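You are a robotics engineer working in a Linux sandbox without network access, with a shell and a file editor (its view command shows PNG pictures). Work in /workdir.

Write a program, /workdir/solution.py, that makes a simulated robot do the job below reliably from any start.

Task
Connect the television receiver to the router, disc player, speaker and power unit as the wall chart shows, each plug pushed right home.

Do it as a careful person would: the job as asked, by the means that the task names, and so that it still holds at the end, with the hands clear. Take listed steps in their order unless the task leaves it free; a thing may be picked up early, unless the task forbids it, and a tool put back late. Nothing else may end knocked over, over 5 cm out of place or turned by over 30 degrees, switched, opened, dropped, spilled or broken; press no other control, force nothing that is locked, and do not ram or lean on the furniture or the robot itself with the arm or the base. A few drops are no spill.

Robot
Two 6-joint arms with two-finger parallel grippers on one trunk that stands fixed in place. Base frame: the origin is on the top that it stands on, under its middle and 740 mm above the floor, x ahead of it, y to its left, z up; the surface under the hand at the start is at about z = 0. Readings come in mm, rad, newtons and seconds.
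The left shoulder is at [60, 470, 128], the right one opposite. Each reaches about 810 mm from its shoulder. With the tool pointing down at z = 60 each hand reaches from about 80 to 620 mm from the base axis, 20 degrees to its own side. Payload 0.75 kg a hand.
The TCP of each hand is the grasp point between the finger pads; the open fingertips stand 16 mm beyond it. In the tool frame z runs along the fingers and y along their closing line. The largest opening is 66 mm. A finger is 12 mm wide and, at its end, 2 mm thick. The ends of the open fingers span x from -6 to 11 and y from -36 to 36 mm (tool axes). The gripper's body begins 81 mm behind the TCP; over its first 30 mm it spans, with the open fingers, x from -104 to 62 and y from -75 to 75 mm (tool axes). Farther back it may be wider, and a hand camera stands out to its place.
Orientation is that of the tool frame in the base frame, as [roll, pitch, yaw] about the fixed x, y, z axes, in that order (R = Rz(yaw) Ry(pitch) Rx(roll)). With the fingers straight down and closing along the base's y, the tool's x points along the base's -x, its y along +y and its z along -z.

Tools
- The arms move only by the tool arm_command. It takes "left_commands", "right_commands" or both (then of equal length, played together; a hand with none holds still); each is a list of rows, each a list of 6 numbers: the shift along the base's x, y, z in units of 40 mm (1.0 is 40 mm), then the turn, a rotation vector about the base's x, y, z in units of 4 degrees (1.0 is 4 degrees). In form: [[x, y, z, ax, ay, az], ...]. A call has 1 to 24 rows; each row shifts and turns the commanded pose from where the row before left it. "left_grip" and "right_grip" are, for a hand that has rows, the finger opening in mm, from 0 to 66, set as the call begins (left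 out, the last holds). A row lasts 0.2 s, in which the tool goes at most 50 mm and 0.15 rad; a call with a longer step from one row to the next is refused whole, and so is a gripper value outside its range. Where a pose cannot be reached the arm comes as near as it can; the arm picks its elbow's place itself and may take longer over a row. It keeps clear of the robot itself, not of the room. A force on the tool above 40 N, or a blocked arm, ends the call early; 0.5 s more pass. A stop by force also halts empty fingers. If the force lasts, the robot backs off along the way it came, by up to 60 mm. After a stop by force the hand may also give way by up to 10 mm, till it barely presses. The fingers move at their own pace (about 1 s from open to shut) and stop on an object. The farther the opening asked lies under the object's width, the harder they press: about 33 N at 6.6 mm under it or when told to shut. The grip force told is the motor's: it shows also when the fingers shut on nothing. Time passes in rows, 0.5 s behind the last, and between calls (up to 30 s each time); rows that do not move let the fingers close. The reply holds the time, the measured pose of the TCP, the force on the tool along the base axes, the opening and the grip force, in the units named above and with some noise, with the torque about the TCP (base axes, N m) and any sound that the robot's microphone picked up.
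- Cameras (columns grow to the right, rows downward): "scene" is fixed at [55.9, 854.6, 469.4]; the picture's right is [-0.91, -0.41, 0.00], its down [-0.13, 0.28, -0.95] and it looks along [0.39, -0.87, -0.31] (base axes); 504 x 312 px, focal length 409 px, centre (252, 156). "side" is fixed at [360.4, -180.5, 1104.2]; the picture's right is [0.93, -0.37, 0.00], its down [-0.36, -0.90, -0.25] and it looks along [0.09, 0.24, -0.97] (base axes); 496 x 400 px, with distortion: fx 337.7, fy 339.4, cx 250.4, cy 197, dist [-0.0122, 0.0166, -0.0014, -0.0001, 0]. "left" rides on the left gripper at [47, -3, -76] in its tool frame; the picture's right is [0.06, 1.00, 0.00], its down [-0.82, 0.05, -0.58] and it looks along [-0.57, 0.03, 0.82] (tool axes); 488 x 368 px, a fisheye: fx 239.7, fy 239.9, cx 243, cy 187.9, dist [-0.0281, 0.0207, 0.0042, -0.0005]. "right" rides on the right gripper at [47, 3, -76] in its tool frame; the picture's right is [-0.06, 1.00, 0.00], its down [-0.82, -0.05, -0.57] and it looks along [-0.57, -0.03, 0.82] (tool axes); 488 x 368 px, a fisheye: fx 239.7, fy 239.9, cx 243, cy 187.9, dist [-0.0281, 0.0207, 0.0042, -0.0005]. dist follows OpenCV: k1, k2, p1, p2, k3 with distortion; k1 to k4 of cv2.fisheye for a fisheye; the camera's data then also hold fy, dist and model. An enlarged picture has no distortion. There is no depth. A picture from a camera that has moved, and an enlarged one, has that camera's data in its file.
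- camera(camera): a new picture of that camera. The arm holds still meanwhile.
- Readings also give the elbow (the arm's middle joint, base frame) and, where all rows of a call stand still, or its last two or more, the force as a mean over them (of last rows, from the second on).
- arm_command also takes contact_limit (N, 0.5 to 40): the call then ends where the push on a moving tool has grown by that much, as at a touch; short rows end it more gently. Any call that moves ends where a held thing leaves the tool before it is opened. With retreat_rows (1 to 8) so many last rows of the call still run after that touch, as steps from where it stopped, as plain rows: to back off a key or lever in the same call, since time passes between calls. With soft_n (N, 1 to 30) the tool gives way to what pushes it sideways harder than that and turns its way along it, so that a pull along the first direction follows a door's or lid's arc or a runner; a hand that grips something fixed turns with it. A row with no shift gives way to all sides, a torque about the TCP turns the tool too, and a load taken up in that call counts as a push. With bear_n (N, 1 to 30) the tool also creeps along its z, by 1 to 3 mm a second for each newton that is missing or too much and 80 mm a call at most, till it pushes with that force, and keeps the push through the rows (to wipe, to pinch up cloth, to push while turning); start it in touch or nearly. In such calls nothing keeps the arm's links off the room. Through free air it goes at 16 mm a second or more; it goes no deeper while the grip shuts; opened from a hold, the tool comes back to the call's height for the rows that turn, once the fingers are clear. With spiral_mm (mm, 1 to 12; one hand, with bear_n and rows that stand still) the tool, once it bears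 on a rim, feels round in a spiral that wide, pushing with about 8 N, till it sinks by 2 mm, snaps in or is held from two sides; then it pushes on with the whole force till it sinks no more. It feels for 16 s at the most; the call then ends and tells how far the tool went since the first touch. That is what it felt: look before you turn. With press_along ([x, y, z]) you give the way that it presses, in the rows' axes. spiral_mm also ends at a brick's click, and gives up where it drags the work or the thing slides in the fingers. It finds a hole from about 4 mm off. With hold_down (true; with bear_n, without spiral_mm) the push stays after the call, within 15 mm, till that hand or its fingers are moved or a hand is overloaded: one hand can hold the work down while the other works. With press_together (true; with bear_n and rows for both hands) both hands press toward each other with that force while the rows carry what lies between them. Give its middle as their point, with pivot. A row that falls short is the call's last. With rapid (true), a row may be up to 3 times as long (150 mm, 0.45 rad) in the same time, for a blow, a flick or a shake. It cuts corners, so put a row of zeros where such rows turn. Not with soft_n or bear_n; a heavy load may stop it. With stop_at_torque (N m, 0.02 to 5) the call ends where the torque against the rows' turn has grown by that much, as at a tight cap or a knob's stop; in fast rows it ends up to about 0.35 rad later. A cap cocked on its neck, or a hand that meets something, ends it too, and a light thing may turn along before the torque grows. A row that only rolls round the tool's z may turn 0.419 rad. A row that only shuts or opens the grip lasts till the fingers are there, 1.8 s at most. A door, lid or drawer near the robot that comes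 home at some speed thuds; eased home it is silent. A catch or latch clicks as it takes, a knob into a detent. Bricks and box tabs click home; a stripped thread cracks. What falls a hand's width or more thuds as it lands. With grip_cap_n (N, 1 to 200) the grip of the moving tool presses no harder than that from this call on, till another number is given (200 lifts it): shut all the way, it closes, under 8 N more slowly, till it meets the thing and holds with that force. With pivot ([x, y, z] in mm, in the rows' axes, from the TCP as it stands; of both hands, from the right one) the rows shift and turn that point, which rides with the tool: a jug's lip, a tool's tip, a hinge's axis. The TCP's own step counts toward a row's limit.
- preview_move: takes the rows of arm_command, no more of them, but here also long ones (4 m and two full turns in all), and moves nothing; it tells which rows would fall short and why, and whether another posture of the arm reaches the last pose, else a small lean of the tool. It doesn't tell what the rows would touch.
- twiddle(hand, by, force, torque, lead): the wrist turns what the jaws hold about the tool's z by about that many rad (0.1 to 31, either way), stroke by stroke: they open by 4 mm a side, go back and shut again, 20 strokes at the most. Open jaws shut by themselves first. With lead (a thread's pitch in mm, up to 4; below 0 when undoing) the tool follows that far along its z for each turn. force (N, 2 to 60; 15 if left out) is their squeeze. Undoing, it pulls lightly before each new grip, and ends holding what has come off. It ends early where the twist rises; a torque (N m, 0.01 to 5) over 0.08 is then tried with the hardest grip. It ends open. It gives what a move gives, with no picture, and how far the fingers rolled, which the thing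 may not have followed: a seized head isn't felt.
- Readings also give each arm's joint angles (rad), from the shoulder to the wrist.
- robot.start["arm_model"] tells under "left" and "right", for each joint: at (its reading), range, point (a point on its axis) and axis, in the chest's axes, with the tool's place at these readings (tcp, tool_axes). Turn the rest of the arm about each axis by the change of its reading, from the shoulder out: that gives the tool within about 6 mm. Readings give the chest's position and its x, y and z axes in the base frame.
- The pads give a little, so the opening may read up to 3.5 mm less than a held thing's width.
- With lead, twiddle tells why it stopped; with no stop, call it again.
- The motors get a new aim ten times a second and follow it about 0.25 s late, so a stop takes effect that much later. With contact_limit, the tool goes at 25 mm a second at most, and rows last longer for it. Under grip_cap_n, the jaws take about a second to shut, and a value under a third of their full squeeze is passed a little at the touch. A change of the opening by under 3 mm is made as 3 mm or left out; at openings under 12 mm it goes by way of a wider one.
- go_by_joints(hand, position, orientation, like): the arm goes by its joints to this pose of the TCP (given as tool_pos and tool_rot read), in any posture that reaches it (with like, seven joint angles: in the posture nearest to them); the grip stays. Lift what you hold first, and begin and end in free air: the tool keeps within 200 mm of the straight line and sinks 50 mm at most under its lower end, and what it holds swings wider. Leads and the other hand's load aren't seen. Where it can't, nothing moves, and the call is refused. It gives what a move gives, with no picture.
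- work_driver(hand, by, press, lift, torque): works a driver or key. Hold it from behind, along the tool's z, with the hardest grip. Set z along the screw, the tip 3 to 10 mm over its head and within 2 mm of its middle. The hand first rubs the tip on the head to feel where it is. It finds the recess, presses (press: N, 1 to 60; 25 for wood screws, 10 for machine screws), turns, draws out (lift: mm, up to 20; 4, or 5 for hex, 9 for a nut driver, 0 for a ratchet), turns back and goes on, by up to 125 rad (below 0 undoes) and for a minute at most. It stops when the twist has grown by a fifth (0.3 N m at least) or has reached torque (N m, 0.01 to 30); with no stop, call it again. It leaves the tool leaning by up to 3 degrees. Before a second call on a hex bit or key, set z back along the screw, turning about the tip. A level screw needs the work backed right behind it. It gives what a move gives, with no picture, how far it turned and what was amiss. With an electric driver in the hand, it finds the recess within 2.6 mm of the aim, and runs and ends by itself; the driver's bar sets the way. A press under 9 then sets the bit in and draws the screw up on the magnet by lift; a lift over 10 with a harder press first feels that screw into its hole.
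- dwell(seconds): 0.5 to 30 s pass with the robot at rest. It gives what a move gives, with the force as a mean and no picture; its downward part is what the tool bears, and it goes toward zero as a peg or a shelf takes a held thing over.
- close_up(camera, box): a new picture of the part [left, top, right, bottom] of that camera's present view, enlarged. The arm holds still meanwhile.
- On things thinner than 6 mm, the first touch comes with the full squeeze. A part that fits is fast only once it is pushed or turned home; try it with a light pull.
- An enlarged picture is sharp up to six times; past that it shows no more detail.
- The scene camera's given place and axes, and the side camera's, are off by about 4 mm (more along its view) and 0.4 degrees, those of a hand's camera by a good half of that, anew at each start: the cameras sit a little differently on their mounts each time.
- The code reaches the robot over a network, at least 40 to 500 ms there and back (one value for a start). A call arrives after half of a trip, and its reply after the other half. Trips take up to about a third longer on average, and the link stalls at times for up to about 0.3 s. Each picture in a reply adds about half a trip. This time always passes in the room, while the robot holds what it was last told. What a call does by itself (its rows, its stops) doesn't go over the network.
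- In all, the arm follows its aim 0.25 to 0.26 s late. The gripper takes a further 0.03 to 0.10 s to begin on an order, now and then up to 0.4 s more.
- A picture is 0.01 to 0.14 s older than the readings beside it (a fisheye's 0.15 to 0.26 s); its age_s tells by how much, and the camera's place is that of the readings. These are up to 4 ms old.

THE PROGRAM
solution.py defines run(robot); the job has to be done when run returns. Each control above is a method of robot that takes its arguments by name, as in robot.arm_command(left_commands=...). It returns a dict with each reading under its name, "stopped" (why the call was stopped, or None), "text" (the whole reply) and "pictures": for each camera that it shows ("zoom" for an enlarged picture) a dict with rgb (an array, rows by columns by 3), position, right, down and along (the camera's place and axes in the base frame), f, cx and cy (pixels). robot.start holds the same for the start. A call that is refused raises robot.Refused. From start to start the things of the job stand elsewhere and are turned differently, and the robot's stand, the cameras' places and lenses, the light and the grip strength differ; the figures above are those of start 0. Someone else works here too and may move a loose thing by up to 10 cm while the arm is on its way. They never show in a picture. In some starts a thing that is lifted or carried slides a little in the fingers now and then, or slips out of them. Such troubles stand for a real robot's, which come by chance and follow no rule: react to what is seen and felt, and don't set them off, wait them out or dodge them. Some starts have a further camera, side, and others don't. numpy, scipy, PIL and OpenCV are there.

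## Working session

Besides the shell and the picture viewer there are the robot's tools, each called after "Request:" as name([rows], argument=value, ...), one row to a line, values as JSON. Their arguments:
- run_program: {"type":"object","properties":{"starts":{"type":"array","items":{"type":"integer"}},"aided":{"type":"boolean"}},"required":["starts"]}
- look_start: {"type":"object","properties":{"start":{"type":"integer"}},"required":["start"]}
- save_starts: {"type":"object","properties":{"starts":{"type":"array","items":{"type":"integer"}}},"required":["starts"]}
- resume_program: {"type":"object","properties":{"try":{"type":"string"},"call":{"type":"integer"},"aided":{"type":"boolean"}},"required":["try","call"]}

Start 0 reads:
t: 0.0
left_tool_pos: [319.8, 149.3, 249.0]
left_tool_rot: [3.129, -0.011, 3.138]
left_ft_force: [0.1, -0.6, 0.2]
left_wrist_torque: [0.0, -0.01, 0.01]
left_opening: 66.0
left_grasp_force: 0.1
left_joint angles: [0.89, 0.202, 0.0, 1.239, 0.0, 1.716, 0.885]
left_elbow: [135.0, 378.0, 410.0]
right_tool_pos: [337.1, -105.6, 248.6]
right_tool_rot: [-3.128, -0.007, -3.136]
right_ft_force: [0.3, 0.4, 0.0]
right_wrist_torque: [-0.03, -0.01, 0.03]
right_opening: 66.0
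right_grasp_force: 0.2
right_joint angles: [0.922, 0.384, 0.0, 0.97, -0.002, 1.803, 0.915]
right_elbow: [160.9, -335.8, 384.0]
chest position: [0.0, 0.2, 128.0]
chest axes: [[1.0, 0.0004, 0.0], [-0.0004, 1.0, 0.0], [0.0, 0.0, 1.0]]
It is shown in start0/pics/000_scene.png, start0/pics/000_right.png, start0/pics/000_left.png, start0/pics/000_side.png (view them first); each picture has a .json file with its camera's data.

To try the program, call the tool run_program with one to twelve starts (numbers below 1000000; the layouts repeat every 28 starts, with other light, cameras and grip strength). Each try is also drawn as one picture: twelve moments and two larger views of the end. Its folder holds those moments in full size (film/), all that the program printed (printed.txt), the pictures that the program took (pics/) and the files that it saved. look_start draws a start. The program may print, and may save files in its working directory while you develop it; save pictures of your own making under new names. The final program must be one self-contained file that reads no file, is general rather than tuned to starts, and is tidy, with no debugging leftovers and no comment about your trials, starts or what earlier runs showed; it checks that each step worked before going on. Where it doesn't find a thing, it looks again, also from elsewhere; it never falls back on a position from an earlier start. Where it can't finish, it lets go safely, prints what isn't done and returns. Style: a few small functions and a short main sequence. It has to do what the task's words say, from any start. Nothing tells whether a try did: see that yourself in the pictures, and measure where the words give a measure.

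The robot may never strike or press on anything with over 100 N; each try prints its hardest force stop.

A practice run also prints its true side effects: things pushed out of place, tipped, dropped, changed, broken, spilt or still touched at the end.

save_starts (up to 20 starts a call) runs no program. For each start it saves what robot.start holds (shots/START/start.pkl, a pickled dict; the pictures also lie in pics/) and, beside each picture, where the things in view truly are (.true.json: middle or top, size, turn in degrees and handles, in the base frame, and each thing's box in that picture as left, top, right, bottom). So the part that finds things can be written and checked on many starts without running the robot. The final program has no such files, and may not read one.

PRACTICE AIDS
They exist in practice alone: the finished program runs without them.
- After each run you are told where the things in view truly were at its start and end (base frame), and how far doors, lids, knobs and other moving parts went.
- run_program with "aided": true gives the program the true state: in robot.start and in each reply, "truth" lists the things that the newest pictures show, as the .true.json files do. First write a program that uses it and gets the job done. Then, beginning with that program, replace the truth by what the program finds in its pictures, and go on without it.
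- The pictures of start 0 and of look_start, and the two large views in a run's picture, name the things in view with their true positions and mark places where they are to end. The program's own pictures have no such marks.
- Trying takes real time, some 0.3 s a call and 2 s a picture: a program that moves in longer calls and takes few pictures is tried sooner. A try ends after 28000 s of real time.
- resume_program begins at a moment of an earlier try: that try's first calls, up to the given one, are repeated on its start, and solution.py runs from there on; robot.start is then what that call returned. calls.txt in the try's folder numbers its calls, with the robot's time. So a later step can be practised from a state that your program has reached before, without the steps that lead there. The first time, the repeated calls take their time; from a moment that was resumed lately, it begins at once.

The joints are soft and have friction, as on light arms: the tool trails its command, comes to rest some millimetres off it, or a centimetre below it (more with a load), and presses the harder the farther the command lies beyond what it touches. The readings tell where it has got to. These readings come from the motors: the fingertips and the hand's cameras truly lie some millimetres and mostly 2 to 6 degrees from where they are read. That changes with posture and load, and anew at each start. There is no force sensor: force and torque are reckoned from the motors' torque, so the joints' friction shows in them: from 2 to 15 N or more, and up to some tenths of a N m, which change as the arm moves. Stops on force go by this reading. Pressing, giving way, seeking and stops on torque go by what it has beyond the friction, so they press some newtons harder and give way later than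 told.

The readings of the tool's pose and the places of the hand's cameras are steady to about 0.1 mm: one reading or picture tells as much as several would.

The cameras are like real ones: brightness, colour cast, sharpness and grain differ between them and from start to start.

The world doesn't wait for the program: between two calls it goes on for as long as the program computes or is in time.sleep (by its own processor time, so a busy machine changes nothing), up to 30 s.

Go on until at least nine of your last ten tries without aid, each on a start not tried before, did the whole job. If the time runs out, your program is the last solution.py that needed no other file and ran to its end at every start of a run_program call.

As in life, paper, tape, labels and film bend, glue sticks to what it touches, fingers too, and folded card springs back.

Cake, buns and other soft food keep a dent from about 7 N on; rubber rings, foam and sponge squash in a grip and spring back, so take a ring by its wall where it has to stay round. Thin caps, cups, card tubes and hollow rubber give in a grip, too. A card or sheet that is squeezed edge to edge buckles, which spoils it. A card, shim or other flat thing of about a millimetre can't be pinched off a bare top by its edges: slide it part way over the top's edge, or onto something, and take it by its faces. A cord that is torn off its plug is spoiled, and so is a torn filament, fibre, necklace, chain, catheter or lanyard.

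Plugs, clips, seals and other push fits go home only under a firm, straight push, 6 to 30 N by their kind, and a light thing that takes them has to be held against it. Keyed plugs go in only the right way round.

```bash
cd /workdir; ls -laR . | head -50; cat start0/pics/*.json; nproc; free -g; python3 -c "import cv2, scipy, numpy; print(cv2.__version__, scipy.__version__, numpy.__version__)"; pip list 2>/dev/null
```

```text
.:
total 16
drwxr-xr-x  4 agent agent 4096 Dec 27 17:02 .
drwxr-xr-x 22 root  root  4096 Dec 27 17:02 ..
drwxr-xr-x  2 agent agent 4096 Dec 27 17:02 pics
drwxr-xr-x  3 agent agent 4096 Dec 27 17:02 start0

./pics:
total 8
drwxr-xr-x 2 agent agent 4096 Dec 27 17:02 .
drwxr-xr-x 4 agent agent 4096 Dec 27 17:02 ..

./start0:
total 12
drwxr-xr-x 3 agent agent 4096 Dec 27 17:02 .
drwxr-xr-x 4 agent agent 4096 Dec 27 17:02 ..
drwxr-xr-x 2 agent agent 4096 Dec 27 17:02 pics

./start0/pics:
total 1032
drwxr-xr-x 2 agent agent   4096 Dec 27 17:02 .
drwxr-xr-x 3 agent agent   4096 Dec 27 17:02 ..
-rw-r--r-- 1 agent agent    272 Jan  1  1970 000_left.json
-rw-r--r-- 1 agent agent 220812 Jan  1  1970 000_left.png
-rw-r--r-- 1 agent agent    274 Jan  1  1970 000_right.json
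-rw-r--r-- 1 agent agent 275678 Jan  1  1970 000_right.png
-rw-r--r-- 1 agent agent    195 Jan  1  1970 000_scene.json
-rw-r--r-- 1 agent agent 253106 Jan  1  1970 000_scene.png
-rw-r--r-- 1 agent agent    276 Jan  1  1970 000_side.json
-rw-r--r-- 1 agent agent 274985 Jan  1  1970 000_side.png
{"position": [272.9, 145.2, 325.3], "right": [-0.0556, 0.9983, 0.0133], "down": [0.8231, 0.0383, 0.5666], "along": [0.5651, 0.0424, -0.8238], "f": 239.7, "cx": 243.0, "cy": 187.9, "fy": 239.9, "dist": [-0.0281, 0.0207, 0.0042, -0.0005], "model": "fisheye", "age_s": 0.224}{"position": [290.0, -102.4, 324.5], "right": [0.0543, 0.9984, -0.0134], "down": [0.8218, -0.0371, 0.5685], "along": [0.5671, -0.0418, -0.8225], "f": 239.7, "cx": 243.0, "cy": 187.9, "fy": 239.9, "dist": [-0.0281, 0.0207, 0.0042, -0.0005], "model": "fisheye", "age_s": 0.22}{"position": [55.9, 854.6, 469.4], "right": [-0.9113, -0.4117, 0.0], "down": [-0.1281, 0.2835, -0.9504], "along": [0.3912, -0.8661, -0.3111], "f": 409.4, "cx": 252.0, "cy": 156.0, "age_s": 0.083}{"position": [360.4, -180.5, 1104.2], "right": [0.9295, -0.3687, 0.0], "down": [-0.3566, -0.899, -0.2542], "along": [0.0937, 0.2363, -0.9671], "f": 337.7, "cx": 250.4, "cy": 197.0, "fy": 339.4, "dist": [-0.0122, 0.0166, -0.0014, -0.0001, 0], "model": "radial", "age_s": 0.081}2
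               total        used        free      shared  buff/cache   available
Mem:               3           0           3           0           0           3
Swap:              0           0           0
4.12.0 1.16.1 2.3.5
```

View /workdir/start0/pics/000_scene.png

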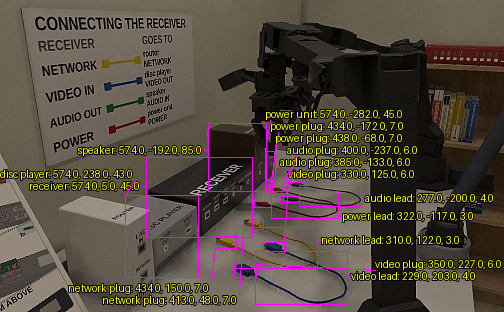

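View /workdir/start0/pics/000_right.png

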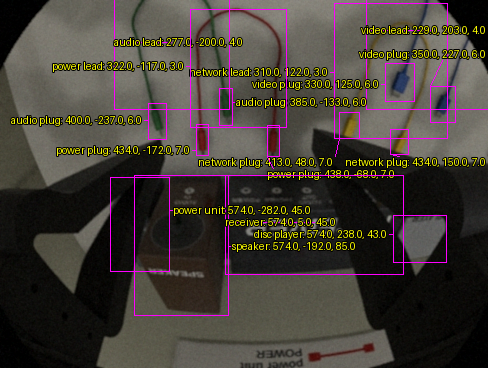

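View /workdir/start0/pics/000_left.png

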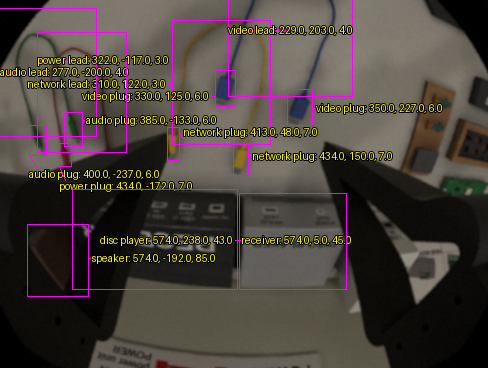

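View /workdir/start0/pics/000_side.png

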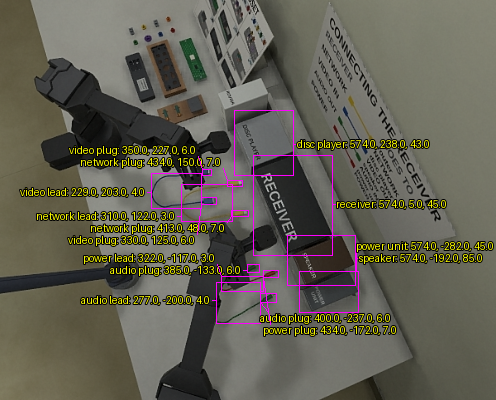

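Request:
save_starts(starts=[0,1,2,3,4,5,6,7,8,9,10,11,12,13])

```text
shots/0: start.pkl, pics/000_scene.true.json, pics/000_right.true.json, pics/000_left.true.json, pics/000_side.true.json
shots/1: start.pkl, pics/000_scene.true.json, pics/000_right.true.json, pics/000_left.true.json, pics/000_side.true.json
shots/2: start.pkl, pics/000_scene.true.json, pics/000_right.true.json, pics/000_left.true.json, pics/000_side.true.json
shots/3: start.pkl, pics/000_scene.true.json, pics/000_right.true.json, pics/000_left.true.json, pics/000_side.true.json
shots/4: start.pkl, pics/000_scene.true.json, pics/000_right.true.json, pics/000_left.true.json, pics/000_side.true.json
shots/5: start.pkl, pics/000_scene.true.json, pics/000_right.true.json, pics/000_left.true.json, pics/000_side.true.json
shots/6: start.pkl, pics/000_scene.true.json, pics/000_right.true.json, pics/000_left.true.json, pics/000_side.true.json
shots/7: start.pkl, pics/000_scene.true.json, pics/000_right.true.json, pics/000_left.true.json, pics/000_side.true.json
shots/8: start.pkl, pics/000_scene.true.json, pics/000_right.true.json, pics/000_left.true.json, pics/000_side.true.json
shots/9: start.pkl, pics/000_scene.true.json, pics/000_right.true.json, pics/000_left.true.json, pics/000_side.true.json
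shots/10: start.pkl, pics/000_scene.true.json, pics/000_right.true.json, pics/000_left.true.json, pics/000_side.true.json
shots/11: start.pkl, pics/000_scene.true.json, pics/000_right.true.json, pics/000_left.true.json, pics/000_side.true.json
shots/12: start.pkl, pics/000_scene.true.json, pics/000_right.true.json, pics/000_left.true.json, pics/000_side.true.json
shots/13: start.pkl, pics/000_scene.true.json, pics/000_right.true.json, pics/000_left.true.json, pics/000_side.true.json
```

Request:
look_start(start=1)

```text
t: 0.0
left_tool_pos: [349.0, 229.0, 249.5]
left_tool_rot: [3.133, -0.011, 3.138]
left_ft_force: [-0.2, 0.3, 0.2]
left_wrist_torque: [0.03, 0.01, 0.01]
left_opening: 65.9
left_grasp_force: 0.0
left_joint angles: [0.695, 0.07, 0.0, 1.414, 0.0, 1.672, 0.691]
left_elbow: [122.1, 419.1, 422.9]
right_tool_pos: [344.9, -75.1, 247.6]
right_tool_rot: [-3.128, -0.01, -3.136]
right_ft_force: [0.3, 1.4, 0.5]
right_wrist_torque: [0.02, 0.05, -0.03]
right_opening: 65.9
right_grasp_force: 0.1
right_joint angles: [0.946, 0.538, 0.0, 0.721, 0.0, 1.901, 0.941]
right_elbow: [179.9, -303.9, 355.1]
chest position: [0.1, 0.0, 128.2]
chest axes: [[1.0, 0.0004, 0.0], [-0.0004, 1.0, 0.0], [0.0, 0.0, 1.0]]
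pictures: runs/002_start1/pics/000_scene.png, runs/002_start1/pics/000_right.png, runs/002_start1/pics/000_left.png, runs/002_start1/pics/000_side.png
```

```bash
cd /workdir; ls shots/0 shots/0/pics; python3 -c "
import json,pickle
for c in ['scene','side','left']:
    d=json.load(open(f'shots/0/pics/000_{c}.true.json'))
    print(c)
    if isinstance(d,list):
        for x in d: print('  ',x)
    else:
        for k,v in d.items(): 
            print(k)
            if isinstance(v,list):
                for x in v: print('   ',x)
            else: print(v)
s=pickle.load(open('shots/0/start.pkl','rb'))
for k,v in s.items():
    if k!='pictures': print(k,v)
print({k:{a:(b if a!='rgb' else b.shape) for a,b in v.items()} for k,v in s['pictures'].items()})
"
```

```text
shots/0:
pics
start.pkl

shots/0/pics:
000_left.json
000_left.png
000_left.true.json
000_right.json
000_right.png
000_right.true.json
000_scene.json
000_scene.png
000_scene.true.json
000_side.json
000_side.png
000_side.true.json
scene
time_s
0.0
things
    {'name': 'network lead', 'centre': [310.0, 122.0, 3.0], 'corners': [[244.0, 108.0, 2.0], [389.0, 53.0, 7.0], [410.0, 155.0, 7.0], [261.0, 168.0, 2.0]], 'top_z': 7.0, 'box': [235, 227, 317, 268]}
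    {'name': 'network plug', 'centre': [434.0, 150.0, 7.0], 'size': [14.0, 13.0, 53.0], 'yaw': -102.0, 'tilt': 90, 'foot_top_z': [0.0, 13.0], 'box': [215, 236, 236, 248]}
    {'name': 'network plug', 'centre': [413.0, 48.0, 7.0], 'size': [14.0, 13.0, 53.0], 'yaw': -102.0, 'tilt': 90, 'foot_top_z': [0.0, 13.0], 'box': [243, 219, 263, 229]}
    {'name': 'video lead', 'centre': [229.0, 203.0, 4.0], 'corners': [[166.0, 181.0, 3.0], [308.0, 130.0, 6.0], [329.0, 233.0, 6.0], [193.0, 257.0, 2.0]], 'top_z': 6.0, 'box': [255, 251, 347, 304]}
    {'name': 'video plug', 'centre': [350.0, 227.0, 6.0], 'size': [20.0, 12.0, 49.0], 'yaw': -104.0, 'tilt': 90, 'foot_top_z': [0.0, 12.0], 'box': [234, 263, 256, 277]}
    {'name': 'video plug', 'centre': [330.0, 125.0, 6.0], 'size': [20.0, 12.0, 49.0], 'yaw': -104.0, 'tilt': 89, 'foot_top_z': [0.0, 12.0], 'box': [263, 242, 284, 253]}
    {'name': 'audio lead', 'centre': [277.0, -200.0, 4.0], 'corners': [[222.0, -167.0, 5.0], [233.0, -250.0, 2.0], [375.0, -240.0, 6.0], [360.0, -136.0, 6.0]], 'top_z': 6.0, 'box': [299, 185, 361, 206]}
    {'name': 'audio plug', 'centre': [385.0, -133.0, 6.0], 'size': [12.0, 12.0, 54.0], 'yaw': -84.0, 'tilt': 90, 'foot_top_z': [-1.0, 13.0], 'box': [280, 196, 299, 202]}
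    {'name': 'audio plug', 'centre': [400.0, -237.0, 6.0], 'size': [12.0, 12.0, 54.0], 'yaw': -83.0, 'tilt': 90, 'foot_top_z': [0.0, 13.0], 'box': [287, 182, 305, 187]}
    {'name': 'power lead', 'centre': [322.0, -117.0, 3.0], 'corners': [[266.0, -154.0, 2.0], [412.0, -171.0, 7.0], [415.0, -67.0, 7.0], [274.0, -74.0, 2.0]], 'top_z': 7.0, 'box': [271, 191, 338, 218]}
    {'name': 'power plug', 'centre': [438.0, -68.0, 7.0], 'size': [13.0, 13.0, 50.0], 'yaw': -92.0, 'tilt': 90, 'foot_top_z': [0.0, 13.0], 'box': [254, 201, 271, 207]}
    {'name': 'power plug', 'centre': [434.0, -172.0, 7.0], 'size': [13.0, 13.0, 50.0], 'yaw': -92.0, 'tilt': 90, 'foot_top_z': [0.0, 13.0], 'box': [270, 187, 286, 193]}
    {'name': 'speaker', 'centre': [574.0, -192.0, 85.0], 'size': [88.0, 150.0, 170.0], 'yaw': -90.0, 'tilt': 0, 'foot_top_z': [0.0, 170.0], 'box': [208, 123, 266, 191]}
    {'name': 'receiver', 'centre': [574.0, 5.0, 45.0], 'size': [280.0, 150.0, 90.0], 'yaw': -90.0, 'tilt': 0, 'foot_top_z': [0.0, 90.0], 'box': [146, 157, 252, 237]}
    {'name': 'disc player', 'centre': [574.0, 238.0, 43.0], 'size': [160.0, 150.0, 85.0], 'yaw': -90.0, 'tilt': 0, 'foot_top_z': [0.0, 85.0], 'box': [125, 195, 198, 277]}
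    {'name': 'power unit', 'centre': [574.0, -282.0, 45.0], 'size': [66.0, 150.0, 90.0], 'yaw': -90.0, 'tilt': 0, 'foot_top_z': [0.0, 90.0], 'box': [265, 151, 275, 180]}
side
time_s
0.0
things
    {'name': 'network lead', 'centre': [310.0, 122.0, 3.0], 'corners': [[244.0, 108.0, 2.0], [389.0, 53.0, 7.0], [410.0, 155.0, 7.0], [261.0, 168.0, 2.0]], 'top_z': 7.0, 'box': [181, 184, 232, 221]}
    {'name': 'network plug', 'centre': [434.0, 150.0, 7.0], 'size': [14.0, 13.0, 53.0], 'yaw': -102.0, 'tilt': 90, 'foot_top_z': [0.0, 13.0], 'box': [227, 180, 242, 186]}
    {'name': 'network plug', 'centre': [413.0, 48.0, 7.0], 'size': [14.0, 13.0, 53.0], 'yaw': -102.0, 'tilt': 90, 'foot_top_z': [0.0, 13.0], 'box': [231, 210, 248, 216]}
    {'name': 'video lead', 'centre': [229.0, 203.0, 4.0], 'corners': [[166.0, 181.0, 3.0], [308.0, 130.0, 6.0], [329.0, 233.0, 6.0], [193.0, 257.0, 2.0]], 'top_z': 6.0, 'box': [151, 173, 201, 208]}
    {'name': 'video plug', 'centre': [350.0, 227.0, 6.0], 'size': [20.0, 12.0, 49.0], 'yaw': -104.0, 'tilt': 90, 'foot_top_z': [0.0, 12.0], 'box': [202, 169, 211, 175]}
    {'name': 'video plug', 'centre': [330.0, 125.0, 6.0], 'size': [20.0, 12.0, 49.0], 'yaw': -104.0, 'tilt': 89, 'foot_top_z': [0.0, 12.0], 'box': [201, 197, 216, 204]}
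    {'name': 'audio lead', 'centre': [277.0, -200.0, 4.0], 'corners': [[222.0, -167.0, 5.0], [233.0, -250.0, 2.0], [375.0, -240.0, 6.0], [360.0, -136.0, 6.0]], 'top_z': 6.0, 'box': [216, 282, 260, 323]}
    {'name': 'audio plug', 'centre': [385.0, -133.0, 6.0], 'size': [12.0, 12.0, 54.0], 'yaw': -84.0, 'tilt': 90, 'foot_top_z': [-1.0, 13.0], 'box': [247, 264, 259, 272]}
    {'name': 'audio plug', 'centre': [400.0, -237.0, 6.0], 'size': [12.0, 12.0, 54.0], 'yaw': -83.0, 'tilt': 90, 'foot_top_z': [0.0, 13.0], 'box': [260, 293, 276, 302]}
    {'name': 'power lead', 'centre': [322.0, -117.0, 3.0], 'corners': [[266.0, -154.0, 2.0], [412.0, -171.0, 7.0], [415.0, -67.0, 7.0], [274.0, -74.0, 2.0]], 'top_z': 7.0, 'box': [221, 276, 263, 291]}
    {'name': 'power plug', 'centre': [438.0, -68.0, 7.0], 'size': [13.0, 13.0, 50.0], 'yaw': -92.0, 'tilt': 90, 'foot_top_z': [0.0, 13.0]}
    {'name': 'power plug', 'centre': [434.0, -172.0, 7.0], 'size': [13.0, 13.0, 50.0], 'yaw': -92.0, 'tilt': 90, 'foot_top_z': [0.0, 13.0], 'box': [263, 270, 278, 277]}
    {'name': 'speaker', 'centre': [574.0, -192.0, 85.0], 'size': [88.0, 150.0, 170.0], 'yaw': -90.0, 'tilt': 0, 'foot_top_z': [0.0, 170.0], 'box': [287, 235, 355, 285]}
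    {'name': 'receiver', 'centre': [574.0, 5.0, 45.0], 'size': [280.0, 150.0, 90.0], 'yaw': -90.0, 'tilt': 0, 'foot_top_z': [0.0, 90.0], 'box': [253, 155, 332, 255]}
    {'name': 'disc player', 'centre': [574.0, 238.0, 43.0], 'size': [160.0, 150.0, 85.0], 'yaw': -90.0, 'tilt': 0, 'foot_top_z': [0.0, 85.0], 'box': [234, 110, 293, 175]}
    {'name': 'power unit', 'centre': [574.0, -282.0, 45.0], 'size': [66.0, 150.0, 90.0], 'yaw': -90.0, 'tilt': 0, 'foot_top_z': [0.0, 90.0], 'box': [299, 271, 358, 312]}
left
time_s
0.0
things
    {'name': 'network lead', 'centre': [310.0, 122.0, 3.0], 'corners': [[244.0, 108.0, 2.0], [389.0, 53.0, 7.0], [410.0, 155.0, 7.0], [261.0, 168.0, 2.0]], 'top_z': 7.0, 'box': [172, 20, 270, 144]}
    {'name': 'network plug', 'centre': [434.0, 150.0, 7.0], 'size': [14.0, 13.0, 53.0], 'yaw': -102.0, 'tilt': 90, 'foot_top_z': [0.0, 13.0], 'box': [233, 143, 248, 175]}
    {'name': 'network plug', 'centre': [413.0, 48.0, 7.0], 'size': [14.0, 13.0, 53.0], 'yaw': -102.0, 'tilt': 90, 'foot_top_z': [0.0, 13.0], 'box': [167, 127, 179, 160]}
    {'name': 'video lead', 'centre': [229.0, 203.0, 4.0], 'corners': [[166.0, 181.0, 3.0], [308.0, 130.0, 6.0], [329.0, 233.0, 6.0], [193.0, 257.0, 2.0]], 'top_z': 6.0, 'box': [228, -34, 352, 96]}
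    {'name': 'video plug', 'centre': [350.0, 227.0, 6.0], 'size': [20.0, 12.0, 49.0], 'yaw': -104.0, 'tilt': 90, 'foot_top_z': [0.0, 12.0], 'box': [287, 89, 312, 125]}
    {'name': 'video plug', 'centre': [330.0, 125.0, 6.0], 'size': [20.0, 12.0, 49.0], 'yaw': -104.0, 'tilt': 89, 'foot_top_z': [0.0, 12.0], 'box': [215, 70, 235, 106]}
    {'name': 'audio lead', 'centre': [277.0, -200.0, 4.0], 'corners': [[222.0, -167.0, 5.0], [233.0, -250.0, 2.0], [375.0, -240.0, 6.0], [360.0, -136.0, 6.0]], 'top_z': 6.0, 'box': [-1, 8, 96, 136]}
    {'name': 'audio plug', 'centre': [385.0, -133.0, 6.0], 'size': [12.0, 12.0, 54.0], 'yaw': -84.0, 'tilt': 90, 'foot_top_z': [-1.0, 13.0], 'box': [64, 112, 82, 146]}
    {'name': 'audio plug', 'centre': [400.0, -237.0, 6.0], 'size': [12.0, 12.0, 54.0], 'yaw': -83.0, 'tilt': 90, 'foot_top_z': [0.0, 13.0], 'box': [29, 125, 46, 155]}
    {'name': 'power lead', 'centre': [322.0, -117.0, 3.0], 'corners': [[266.0, -154.0, 2.0], [412.0, -171.0, 7.0], [415.0, -67.0, 7.0], [274.0, -74.0, 2.0]], 'top_z': 7.0, 'box': [37, 32, 126, 152]}
    {'name': 'power plug', 'centre': [438.0, -68.0, 7.0], 'size': [13.0, 13.0, 50.0], 'yaw': -92.0, 'tilt': 90, 'foot_top_z': [0.0, 13.0]}
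    {'name': 'power plug', 'centre': [434.0, -172.0, 7.0], 'size': [13.0, 13.0, 50.0], 'yaw': -92.0, 'tilt': 90, 'foot_top_z': [0.0, 13.0], 'box': [59, 143, 71, 166]}
    {'name': 'speaker', 'centre': [574.0, -192.0, 85.0], 'size': [88.0, 150.0, 170.0], 'yaw': -90.0, 'tilt': 0, 'foot_top_z': [0.0, 170.0], 'box': [27, 224, 88, 296]}
    {'name': 'receiver', 'centre': [574.0, 5.0, 45.0], 'size': [280.0, 150.0, 90.0], 'yaw': -90.0, 'tilt': 0, 'foot_top_z': [0.0, 90.0], 'box': [72, 189, 237, 289]}
    {'name': 'disc player', 'centre': [574.0, 238.0, 43.0], 'size': [160.0, 150.0, 85.0], 'yaw': -90.0, 'tilt': 0, 'foot_top_z': [0.0, 85.0], 'box': [239, 193, 346, 289]}
    {'name': 'power unit', 'centre': [574.0, -282.0, 45.0], 'size': [66.0, 150.0, 90.0], 'yaw': -90.0, 'tilt': 0, 'foot_top_z': [0.0, 90.0]}
stopped None
text t: 0.0
left_tool_pos: [319.8, 149.3, 249.0]
left_tool_rot: [3.129, -0.011, 3.138]
left_ft_force: [0.1, -0.6, 0.2]
left_wrist_torque: [0.0, -0.01, 0.01]
left_opening: 66.0
left_grasp_force: 0.1
left_joint angles: [0.89, 0.202, 0.0, 1.239, 0.0, 1.716, 0.885]
left_elbow: [135.0, 378.0, 410.0]
right_tool_pos: [337.1, -105.6, 248.6]
right_tool_rot: [-3.128, -0.007, -3.136]
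right_ft_force: [0.3, 0.4, 0.0]
right_wrist_torque: [-0.03, -0.01, 0.03]
right_opening: 66.0
right_grasp_force: 0.2
right_joint angles: [0.922, 0.384, 0.0, 0.97, -0.002, 1.803, 0.915]
right_elbow: [160.9, -335.8, 384.0]
chest position: [0.0, 0.2, 128.0]
chest axes: [[1.0, 0.0004, 0.0], [-0.0004, 1.0, 0.0], [0.0, 0.0, 1.0]]
t 0.0
left_tool_pos [319.8, 149.3, 249.0]
left_tool_rot [3.129, -0.011, 3.138]
left_ft_force [0.1, -0.6, 0.2]
left_wrist_torque [0.0, -0.01, 0.01]
left_opening 66.0
left_grasp_force 0.1
left_joint angles [0.89, 0.202, 0.0, 1.239, 0.0, 1.716, 0.885]
left_elbow [135.0, 378.0, 410.0]
right_tool_pos [337.1, -105.6, 248.6]
right_tool_rot [-3.128, -0.007, -3.136]
right_ft_force [0.3, 0.4, 0.0]
right_wrist_torque [-0.03, -0.01, 0.03]
right_opening 66.0
right_grasp_force 0.2
right_joint angles [0.922, 0.384, 0.0, 0.97, -0.002, 1.803, 0.915]
right_elbow [160.9, -335.8, 384.0]
chest position [0.0, 0.2, 128.0]
chest axes [[1.0, 0.0004, 0.0], [-0.0004, 1.0, 0.0], [0.0, 0.0, 1.0]]
arm_model {'left': {'at': [0.89012, 0.20246, 0.0, 1.23918, 0.00035, 1.71618, 0.88523], 'range': [[-3.05433, 3.05433], [-1.81514, 1.22173], [0.0, 0.0], [0.03491, 3.10669], [-3.05433, 3.05433], [-1.8326, 2.19911], [-3.05433, 3.05433]], 'point': [[60.0, 470.0, -48.0], [60.0, 470.0, 0.0], [60.0, 470.0, 0.0], [134.7, 377.8, 281.9], [259.5, 223.7, 307.7], [321.9, 146.6, 320.6], [320.8, 147.9, 215.9]], 'axis': [[0.0, 0.0, -1.0], [0.7771, 0.6293, 0.0], [0.0, 0.0, 0.0], [0.7771, 0.6293, 0.0], [-0.6241, 0.7707, -0.1288], [0.7772, 0.6293, -0.0003], [0.0103, -0.0124, 0.9999]], 'slides': [False, False, False, False, False, False, False], 'tcp': [319.9, 149.1, 120.9], 'tool_axes': [[-0.9999, 0.0041, 0.0096], [0.0042, 0.9999, 0.0123], [-0.0096, 0.0124, -0.9999]]}, 'right': {'at': [0.92136, 0.38397, 0.0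, 0.97005, -0.0014, 1.80345, 0.91508], 'range': [[-3.05433, 3.05433], [-1.81514, 1.22173], [0.0, 0.0], [0.03491, 3.10669], [-3.05433, 3.05433], [-1.8326, 2.19911], [-3.05433, 3.05433]], 'point': [[60.0, -470.0, -48.0], [60.0, -470.0, 0.0], [60.0, -470.0, 0.0], [161.4, -336.5, 255.9], [279.5, -181.0, 298.9], [338.5, -103.2, 320.4], [337.7, -104.6, 215.7]], 'axis': [[0.0, 0.0, 1.0], [-0.7964, 0.6048, 0.0], [0.0, 0.0, 0.0], [-0.7964, 0.6048, 0.0], [0.5906, 0.7777, 0.2151], [-0.7962, 0.605, -0.0014], [-0.0085, -0.0134, -0.9999]], 'slides': [False, False, False, False, False, False, False], 'tcp': [336.9, -105.9, 120.7], 'tool_axes': [[-1.0, -0.0051, 0.0077], [-0.0052, 0.9999, -0.0134], [-0.0077, -0.0134, -0.9999]]}}
{'scene': {'position': array([ 55.9, 854.6, 469.4]), 'right': array([-0.9113, -0.4117,  0.    ]), 'down': array([-0.1281,  0.2835, -0.9504]), 'along': array([ 0.3912, -0.8661, -0.3111]), 'f': 409.4, 'cx': 252.0, 'cy': 156.0, 'age_s': 0.083, 'rgb': (312, 504, 3)}, 'right': {'position': array([ 290. , -102.4,  324.5]), 'right': array([ 0.0543,  0.9984, -0.0134]), 'down': array([ 0.8218, -0.0371,  0.5685]), 'along': array([ 0.5671, -0.0418, -0.8225]), 'f': 239.7, 'cx': 243.0, 'cy': 187.9, 'fy': 239.9, 'dist': array([-0.0281,  0.0207,  0.0042, -0.0005]), 'model': 'fisheye', 'age_s': 0.22, 'rgb': (368, 488, 3)}, 'left': {'position': array([272.9, 145.2, 325.3]), 'right': array([-0.0556,  0.9983,  0.0133]), 'down': array([0.8231, 0.0383, 0.5666]), 'along': array([ 0.5651,  0.0424, -0.8238]), 'f': 239.7, 'cx': 243.0, 'cy': 187.9, 'fy': 239.9, 'dist': array([-0.0281,  0.0207,  0.0042, -0.0005]), 'model': 'fisheye', 'age_s': 0.224, 'rgb': (368, 488, 3)}, 'side': {'position': array([ 360.4, -180.5, 1104.2]), 'right': array([ 0.9295, -0.3687,  0.    ]), 'down': array([-0.3566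, -0.899 , -0.2542]), 'along': array([ 0.0937,  0.2363, -0.9671]), 'f': 337.7, 'cx': 250.4, 'cy': 197.0, 'fy': 339.4, 'dist': array([-0.0122,  0.0166, -0.0014, -0.0001,  0.    ]), 'model': 'radial', 'age_s': 0.081, 'rgb': (400, 496, 3)}}
```

Request:
save_starts(starts=[14,15,16,17,18,19,20,21,22,23,24,25,26,27])

```text
shots/14: start.pkl, pics/000_scene.true.json, pics/000_right.true.json, pics/000_left.true.json, pics/000_side.true.json
shots/15: start.pkl, pics/000_scene.true.json, pics/000_right.true.json, pics/000_left.true.json, pics/000_side.true.json
shots/16: start.pkl, pics/000_scene.true.json, pics/000_right.true.json, pics/000_left.true.json, pics/000_side.true.json
shots/17: start.pkl, pics/000_scene.true.json, pics/000_right.true.json, pics/000_left.true.json, pics/000_side.true.json
shots/18: start.pkl, pics/000_scene.true.json, pics/000_right.true.json, pics/000_left.true.json, pics/000_side.true.json
shots/19: start.pkl, pics/000_scene.true.json, pics/000_right.true.json, pics/000_left.true.json, pics/000_side.true.json
shots/20: start.pkl, pics/000_scene.true.json, pics/000_right.true.json, pics/000_left.true.json, pics/000_side.true.json
shots/21: start.pkl, pics/000_scene.true.json, pics/000_right.true.json, pics/000_left.true.json, pics/000_side.true.json
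shots/22: start.pkl, pics/000_scene.true.json, pics/000_right.true.json, pics/000_left.true.json, pics/000_side.true.json
shots/23: start.pkl, pics/000_scene.true.json, pics/000_right.true.json, pics/000_left.true.json, pics/000_side.true.json
shots/24: start.pkl, pics/000_scene.true.json, pics/000_right.true.json, pics/000_left.true.json, pics/000_side.true.json
shots/25: start.pkl, pics/000_scene.true.json, pics/000_right.true.json, pics/000_left.true.json, pics/000_side.true.json
shots/26: start.pkl, pics/000_scene.true.json, pics/000_right.true.json, pics/000_left.true.json, pics/000_side.true.json
shots/27: start.pkl, pics/000_scene.true.json, pics/000_right.true.json, pics/000_left.true.json, pics/000_side.true.json
```

```bash
cd /workdir; mkdir -p v; cat > montage.py <<'EOF'
import pickle, numpy as np, cv2, sys
def mont(ims, cols):
    h=max(i.shape[0] for i in ims); w=max(i.shape[1] for i in ims)
    rows=(len(ims)+cols-1)//cols
    M=np.zeros((rows*h,cols*w,3),np.uint8)
    for k,i in enumerate(ims):
        r,c=divmod(k,cols); M[r*h:r*h+i.shape[0],c*w:c*w+i.shape[1]]=i
    return M
if __name__=='__main__':
    for cam in ['scene','side','left']:
        for part in range(2):
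            ims=[]
            for s in range(part*14,part*14+14):
                st=pickle.load(open(f'shots/{s}/start.pkl','rb'))
                if cam in st['pictures']:
                    im=st['pictures'][cam]['rgb'][:,:,::-1].copy()
                    cv2.putText(im,str(s),(5,25),0,1,(0,255,255),2)
                    ims.append(im)
            cv2.imwrite(f'v/m_{cam}{part}.png',mont(ims,4))
EOF
python3 montage.py
python3 -c "
import json,pickle,glob,numpy as np
for s in range(28):
    st=pickle.load(open(f'shots/{s}/start.pkl','rb'))
    T={}
    for f in glob.glob(f'shots/{s}/pics/*.true.json'):
        for t in json.load(open(f))['things']:
            T[(t['name'],tuple(t['centre']))]=t
    print(s, st['left_tool_pos'],st['right_tool_pos'], st['pictures']['scene']['position'], st['pictures']['scene']['f'],st['pictures']['left']['f'], st['pictures']['left']['rgb'].shape, st['pictures']['left'].get('model'))
    print('    ',' | '.join(f\"{k[0]} {[int(a) for a in k[1]]} {[int(a) for a in t['size']]} {t['yaw']:.0f}\" for k,t in sorted(T.items(),key=lambda kv:kv[0][1][1]) if 'plug' not in k[0] and 'lead' not in k[0]))
    print('    ',' | '.join(f\"{k[0][:3]} {[int(a) for a in k[1][:2]]} {t['yaw']:.0f}\" for k,t in sorted(T.items()) if 'plug' in k[0]))
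"

```

```text
0 [319.8, 149.3, 249.0] [337.1, -105.6, 248.6] [ 55.9 854.6 469.4] 409.4 239.7 (368, 488, 3) fisheye
     power unit [574, -282, 45] [66, 150, 90] -90 | speaker [574, -192, 85] [88, 150, 170] -90 | receiver [574, 5, 45] [280, 150, 90] -90 | disc player [574, 238, 43] [160, 150, 85] -90
     aud [385, -133] -84 | aud [400, -237] -83 | net [413, 48] -102 | net [434, 150] -102 | pow [434, -172] -92 | pow [438, -68] -92 | vid [330, 125] -104 | vid [350, 227] -104
1 [349.0, 229.0, 249.5] [344.9, -75.1, 247.6] [ 53.4 843.5 471.9] 350.7 239.7 (368, 488, 3) fisheye
     speaker [574, -192, 85] [88, 150, 170] -90 | receiver [574, 5, 45] [280, 150, 90] -90 | disc player [574, 238, 43] [160, 150, 85] -90 | router [574, 362, 80] [62, 150, 160] -90
     aud [383, -272] -124 | aud [441, -186] -124 | net [370, 95] -92 | net [374, 199] -92 | pow [429, -72] -92 | pow [432, 33] -92 | vid [336, 355] -82 | vid [351, 252] -82
2 [339.0, 98.1, 248.4] [303.6, -180.5, 249.9] [  69.9 -846.7  440.5] 375.8 239.7 (368, 488, 3) fisheye
     speaker [524, -242, 85] [88, 150, 170] -90 | receiver [524, -45, 45] [280, 150, 90] -90 | disc player [524, 188, 43] [160, 150, 85] -90 | router [507, 316, 80] [62, 150, 160] -89
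     aud [345, -309] -107 | aud [373, -212] -107 | net [365, 136] -73 | net [396, 37] -73 | pow [338, -48] -83 | pow [347, -148] -81 | vid [292, 187] -78 | vid [314, 86] -78
3 [299.1, 188.6, 249.4] [343.9, -80.3, 248.2] [188.7 856.1 583.7] 337.7 239.7 (368, 488, 3) fisheye
     power unit [574, -282, 45] [66, 150, 90] -90 | speaker [574, -192, 85] [88, 150, 170] -90 | receiver [574, 5, 45] [280, 150, 90] -90 | disc player [574, 238, 43] [160, 150, 85] -90
     aud [290, -66] -74 | aud [320, -166] -74 | net [332, 154] -61 | net [381, 63] -65 | pow [407, -135] -106 | pow [436, -36] -106 | vid [385, 228] -116 | vid [430, 321] -116
4 [277.5, 79.7, 273.1] [330.7, -255.2, 250.3] [  79.9 -803.   663.6] 323.3 239.7 (368, 488, 3) fisheye
     power unit [552, -392, 45] [66, 150, 90] -94 | speaker [574, -292, 85] [88, 150, 170] -90 | receiver [574, -95, 45] [280, 150, 90] -90 | disc player [574, 138, 43] [160, 150, 85] -90
     aud [406, -396] -104 | aud [430, -295] -104 | net [311, -123] -108 | net [326, -28] -111 | pow [390, -173] -93 | pow [396, -69] -93 | vid [305, 26] -107 | vid [365, 132] -93
5 [302.8, 181.5, 249.4] [335.2, -111.0, 248.1] [  22.6 -758.1  387.8] 376.1 239.7 (368, 488, 3) fisheye
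     speaker [574, -192, 85] [88, 150, 170] -90 | receiver [574, 5, 45] [280, 150, 90] -90 | disc player [574, 238, 43] [160, 150, 85] -90 | router [543, 383, 80] [62, 150, 160] -77
     aud [351, -139] -78 | aud [370, -240] -79 | net [321, 78] -88 | net [325, -26] -88 | pow [394, -52] -67 | pow [434, -148] -67 | vid [381, 392] -67 | vid [422, 296] -67
6 [336.3, 105.0, 247.9] [312.9, -163.2, 249.1] [ 55.1 794.6 520.2] 389.9 239.7 (368, 488, 3) fisheye
     speaker [524, -242, 85] [88, 150, 170] -90 | receiver [524, -45, 45] [280, 150, 90] -90 | disc player [524, 188, 43] [160, 150, 85] -90 | router [524, 319, 80] [62, 150, 160] -88
     aud [366, -245] -81 | aud [383, -347] -81 | net [306, 4] -118 | net [357, 94] -118 | pow [401, -87] -92 | pow [405, 17] -92 | vid [252, 82] -98 | vid [270, 185] -101
7 [308.4, 171.8, 249.3] [340.3, -93.9, 247.9] [102.9 889.3 384.8] 363.4 239.7 (368, 488, 3) fisheye
     power unit [574, -282, 45] [66, 150, 90] -90 | speaker [574, -192, 85] [88, 150, 170] -90 | receiver [574, 5, 45] [280, 150, 90] -90 | disc player [574, 238, 43] [160, 150, 85] -90
     aud [411, -169] -94 | aud [418, -66] -94 | net [447, 76] -89 | net [449, -28] -89 | pow [348, -129] -104 | pow [377, -25] -95 | vid [309, 344] -76 | vid [334, 243] -76
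8 [297.0, 191.5, 293.6] [327.7, -130.2, 272.1] [  37.4 -772.9  403.8] 382.6 239.7 (368, 488, 3) fisheye
     power unit [550, -284, 45] [66, 150, 90] -89 | speaker [574, -192, 85] [88, 150, 170] -90 | receiver [574, 5, 45] [280, 150, 90] -90 | disc player [574, 238, 43] [160, 150, 85] -90
     aud [295, -118] -79 | aud [313, -222] -79 | net [398, 49] -63 | net [445, -44] -64 | pow [412, -196] -96 | pow [425, -93] -98 | vid [401, 262] -99 | vid [417, 365] -99
9 [305.9, 176.6, 249.1] [327.5, -132.0, 248.7] [140.  901.6 430.7] 367.7 239.7 (368, 488, 3) fisheye
     power unit [540, -286, 45] [66, 150, 90] -88 | speaker [574, -192, 85] [88, 150, 170] -90 | receiver [574, 5, 45] [280, 150, 90] -90 | disc player [574, 238, 43] [160, 150, 85] -90
     aud [332, -67] -73 | aud [362, -166] -73 | net [381, 81] -107 | net [412, 180] -107 | pow [366, 5] -63 | pow [412, -88] -63 | vid [430, 379] -77 | vid [453, 278] -77
10 [325.1, 137.3, 249.2] [339.4, -95.6, 248.0] [  54.  -786.6  378.4] 423.6 239.7 (368, 488, 3) fisheye
     power unit [561, -287, 45] [66, 150, 90] -91 | speaker [574, -192, 85] [88, 150, 170] -90 | receiver [574, 5, 45] [280, 150, 90] -90 | disc player [574, 238, 43] [160, 150, 85] -90
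     aud [320, -138] -105 | aud [346, -40] -106 | net [413, 206] -82 | net [427, 103] -81 | pow [357, 119] -80 | pow [361, 19] -88 | vid [382, 355] -81 | vid [398, 252] -81
11 [302.2, 183.5, 284.2] [276.8, -81.4, 275.3] [ 40.7 864.7 404.3] 380.8 239.7 (368, 488, 3) fisheye
     speaker [574, -192, 85] [88, 150, 170] -90 | receiver [574, 5, 45] [280, 150, 90] -90 | disc player [574, 238, 43] [160, 150, 85] -90 | router [550, 368, 80] [62, 150, 160] -92
     aud [411, -150] -69 | aud [449, -247] -69 | net [304, -29] -111 | net [340, 68] -111 | pow [424, 76] -81 | pow [440, -27] -81 | vid [322, 320] -83 | vid [334, 217] -83
12 [332.3, 117.6, 248.8] [269.5, -101.7, 281.0] [134.2 839.5 365.4] 360.9 239.7 (368, 488, 3) fisheye
     receiver [574, -45, 45] [280, 150, 90] -90 | disc player [574, 188, 43] [160, 150, 85] -90 | router [572, 324, 80] [62, 150, 160] -87 | copper-ended battery [340, 425, 13] [44, 10, 10] -90
     aud [424, -268] -86 | aud [432, -372] -86 | net [390, 20] -122 | net [445, 108] -122 | pow [383, -132] -115 | pow [427, -38] -115 | vid [300, 286] -72 | vid [331, 186] -72
13 [335.4, 108.7, 248.6] [306.5, -175.0, 249.3] [ 330.  -555.9  969.9] 292.6 239.7 (368, 488, 3) fisheye
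     speaker [574, -242, 85] [88, 150, 170] -90 | receiver [574, -45, 45] [280, 150, 90] -90 | disc player [574, 188, 43] [160, 150, 85] -90 | router [574, 312, 80] [62, 150, 160] -90
     aud [384, -265] -71 | aud [418, -364] -71 | net [351, -88] -104 | net [376, 13] -104 | pow [339, -136] -107 | pow [370, -36] -108 | vid [343, 194] -125 | vid [403, 279] -125
14 [321.0, 147.2, 249.1] [339.0, -96.1, 247.9] [ 374.5 -622.4  844. ] 302.2 239.7 (368, 488, 3) fisheye
     power unit [563, -287, 45] [66, 150, 90] -91 | speaker [574, -192, 85] [88, 150, 170] -90 | receiver [574, 5, 45] [280, 150, 90] -90 | disc player [574, 238, 43] [160, 150, 85] -90
     aud [336, -282] -113 | aud [377, -186] -113 | net [371, 153] -72 | net [394, 57] -74 | pow [363, -108] -104 | pow [388, -7] -104 | vid [372, 261] -97 | vid [385, 364] -97
15 [264.8, 115.7, 293.9] [340.1, -95.3, 248.1] [160.  875.4 540.8] 373.6 239.7 (368, 488, 3) fisheye
     power unit [524, -282, 45] [66, 150, 90] -90 | speaker [524, -192, 85] [88, 150, 170] -90 | receiver [524, 5, 45] [280, 150, 90] -90 | disc player [524, 238, 43] [160, 150, 85] -90
     aud [314, -272] -123 | aud [365, -182] -122 | net [334, 84] -111 | net [371, 181] -111 | pow [361, 33] -73 | pow [363, -68] -81 | vid [262, 145] -91 | vid [272, 250] -89
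16 [347.5, 231.1, 249.8] [342.2, -85.8, 248.6] [ 50.3 871.1 457.5] 356.5 239.7 (368, 488, 3) fisheye
     speaker [524, -192, 85] [88, 150, 170] -90 | receiver [524, 5, 45] [280, 150, 90] -90 | disc player [524, 238, 43] [160, 150, 85] -90 | router [504, 375, 80] [62, 150, 160] -81
     aud [343, -253] -91 | aud [345, -149] -91 | net [324, 53] -95 | net [333, 156] -95 | pow [311, 15] -82 | pow [326, -88] -82 | vid [269, 344] -76 | vid [294, 243] -76
17 [322.7, 143.5, 249.2] [313.2, -161.9, 249.4] [119.9 828.2 499.2] 334.6 239.7 (368, 488, 3) fisheye
     speaker [524, -242, 85] [88, 150, 170] -90 | receiver [524, -45, 45] [280, 150, 90] -90 | disc player [524, 188, 43] [160, 150, 85] -90 | router [492, 317, 80] [62, 150, 160] -86
     aud [377, -188] -86 | aud [385, -292] -86 | net [303, 119] -85 | net [313, 16] -85 | pow [318, -17] -89 | pow [321, -122] -89 | vid [254, 194] -127 | vid [317, 278] -127
18 [346.3, 233.9, 249.6] [276.6, -82.8, 270.2] [156.3 934.1 366.4] 374.5 239.7 (368, 488, 3) fisheye
     disc player [574, 238, 43] [160, 150, 85] -90 | router [574, 362, 80] [62, 150, 160] -90 | copper-ended battery [340, 475, 13] [44, 10, 10] -90 | battery lid [405, 475, 18] [55, 45, 8] -90
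     aud [347, -270] -100 | aud [366, -171] -95 | net [311, -20] -104 | net [336, 81] -104 | pow [377, -87] -57 | pow [434, -173] -59 | vid [424, 292] -99 | vid [441, 394] -99
19 [322.1, 145.3, 249.0] [277.5, -77.9, 270.0] [  12.2 -753.3  409.8] 407.3 239.7 (368, 488, 3) fisheye
     speaker [574, -192, 85] [88, 150, 170] -90 | receiver [574, 5, 45] [280, 150, 90] -90 | disc player [574, 238, 43] [160, 150, 85] -90 | router [574, 362, 80] [62, 150, 160] -90
     aud [337, -52] -80 | aud [355, -155] -80 | net [367, 165] -61 | net [418, 75] -60 | pow [436, -55] -88 | pow [440, -159] -88 | vid [391, 392] -71 | vid [426, 294] -71
20 [296.6, 192.8, 279.4] [343.3, -80.2, 247.8] [ 143.9 -810.7  412.5] 360.4 239.7 (368, 488, 3) fisheye
     power unit [552, -287, 45] [66, 150, 90] -92 | speaker [574, -192, 85] [88, 150, 170] -90 | receiver [574, 5, 45] [280, 150, 90] -90 | disc player [574, 238, 43] [160, 150, 85] -90
     aud [365, -282] -98 | aud [380, -179] -98 | net [431, 188] -89 | net [432, 84] -89 | pow [415, -112] -110 | pow [451, -14] -110 | vid [330, 334] -65 | vid [374, 240] -65
21 [325.1, 136.2, 248.6] [345.0, -75.7, 248.4] [325.3 607.2 945.6] 289.8 239.7 (368, 488, 3) fisheye
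     speaker [574, -192, 85] [88, 150, 170] -90 | receiver [574, 5, 45] [280, 150, 90] -90 | disc player [574, 238, 43] [160, 150, 85] -90 | router [544, 373, 80] [62, 150, 160] -86
     aud [389, -143] -64 | aud [434, -237] -64 | net [433, 194] -87 | net [439, 90] -87 | pow [394, 24] -77 | pow [417, -78] -77 | vid [375, 286] -99 | vid [392, 388] -99
22 [320.3, 147.4, 249.4] [336.2, -108.6, 248.2] [  96.1 -804.8  366.7] 368.5 239.7 (368, 488, 3) fisheye
     power unit [563, -283, 45] [66, 150, 90] -90 | speaker [574, -192, 85] [88, 150, 170] -90 | receiver [574, 5, 45] [280, 150, 90] -90 | disc player [574, 238, 43] [160, 150, 85] -90
     aud [327, -265] -103 | aud [349, -164] -103 | net [407, 178] -81 | net [424, 75] -81 | pow [385, -95] -99 | pow [401, 8] -99 | vid [329, 234] -107 | vid [358, 333] -107
23 [340.3, 88.5, 248.4] [302.7, -181.6, 249.3] [  -7.3 -822.6  418.5] 387.0 239.7 (368, 488, 3) fisheye
     speaker [524, -242, 85] [88, 150, 170] -90 | receiver [524, -45, 45] [280, 150, 90] -90 | disc player [524, 188, 43] [160, 150, 85] -90 | router [508, 319, 80] [62, 150, 160] -89
     aud [384, -316] -89 | aud [385, -212] -90 | net [330, 108] -73 | net [362, 6] -73 | pow [389, -149] -88 | pow [392, -253] -88 | vid [317, 56] -107 | vid [331, 163] -103
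24 [346.6, 65.2, 247.3] [283.4, -211.3, 306.5] [102.7 779.  420.6] 415.0 239.7 (368, 488, 3) fisheye
     speaker [574, -292, 85] [88, 150, 170] -90 | receiver [574, -95, 45] [280, 150, 90] -90 | disc player [574, 138, 43] [160, 150, 85] -90 | router [574, 262, 80] [62, 150, 160] -90
     aud [285, -135] -83 | aud [299, -239] -83 | net [397, 93] -82 | net [412, -10] -82 | pow [377, -205] -120 | pow [430, -115] -120 | vid [298, 125] -79 | vid [317, 22] -79
25 [349.4, 229.7, 249.4] [336.3, -106.6, 248.4] [ 204.8 -785.8  541.2] 381.9 239.7 (368, 488, 3) fisheye
     speaker [574, -192, 85] [88, 150, 170] -90 | receiver [574, 5, 45] [280, 150, 90] -90 | disc player [574, 238, 43] [160, 150, 85] -90 | router [566, 375, 80] [62, 150, 160] -85
     aud [296, -145] -109 | aud [339, -48] -105 | net [388, 147] -76 | net [407, 45] -75 | pow [385, -117] -119 | pow [435, -26] -117 | vid [364, 318] -68 | vid [404, 222] -67
26 [324.3, 138.2, 248.6] [340.3, -93.5, 248.3] [106.1 875.  433.7] 376.1 239.7 (368, 488, 3) fisheye
     power unit [563, -285, 45] [66, 150, 90] -91 | speaker [574, -192, 85] [88, 150, 170] -90 | receiver [574, 5, 45] [280, 150, 90] -90 | disc player [574, 238, 43] [160, 150, 85] -90
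     aud [402, -174] -84 | aud [414, -277] -84 | net [409, 76] -97 | net [428, 173] -91 | pow [408, -140] -91 | pow [410, -36] -91 | vid [398, 338] -76 | vid [415, 240] -86
27 [351.8, 225.0, 249.8] [340.1, -94.1, 248.3] [ 93.8 837.8 527.1] 335.6 239.7 (368, 488, 3) fisheye
     speaker [574, -192, 85] [88, 150, 170] -90 | receiver [574, 5, 45] [280, 150, 90] -90 | disc player [574, 238, 43] [160, 150, 85] -90 | router [574, 362, 80] [62, 150, 160] -90
     aud [359, -292] -101 | aud [379, -190] -101 | net [407, 162] -74 | net [434, 62] -74 | pow [368, -107] -124 | pow [425, -20] -121 | vid [325, 337] -60 | vid [376, 246] -60
```

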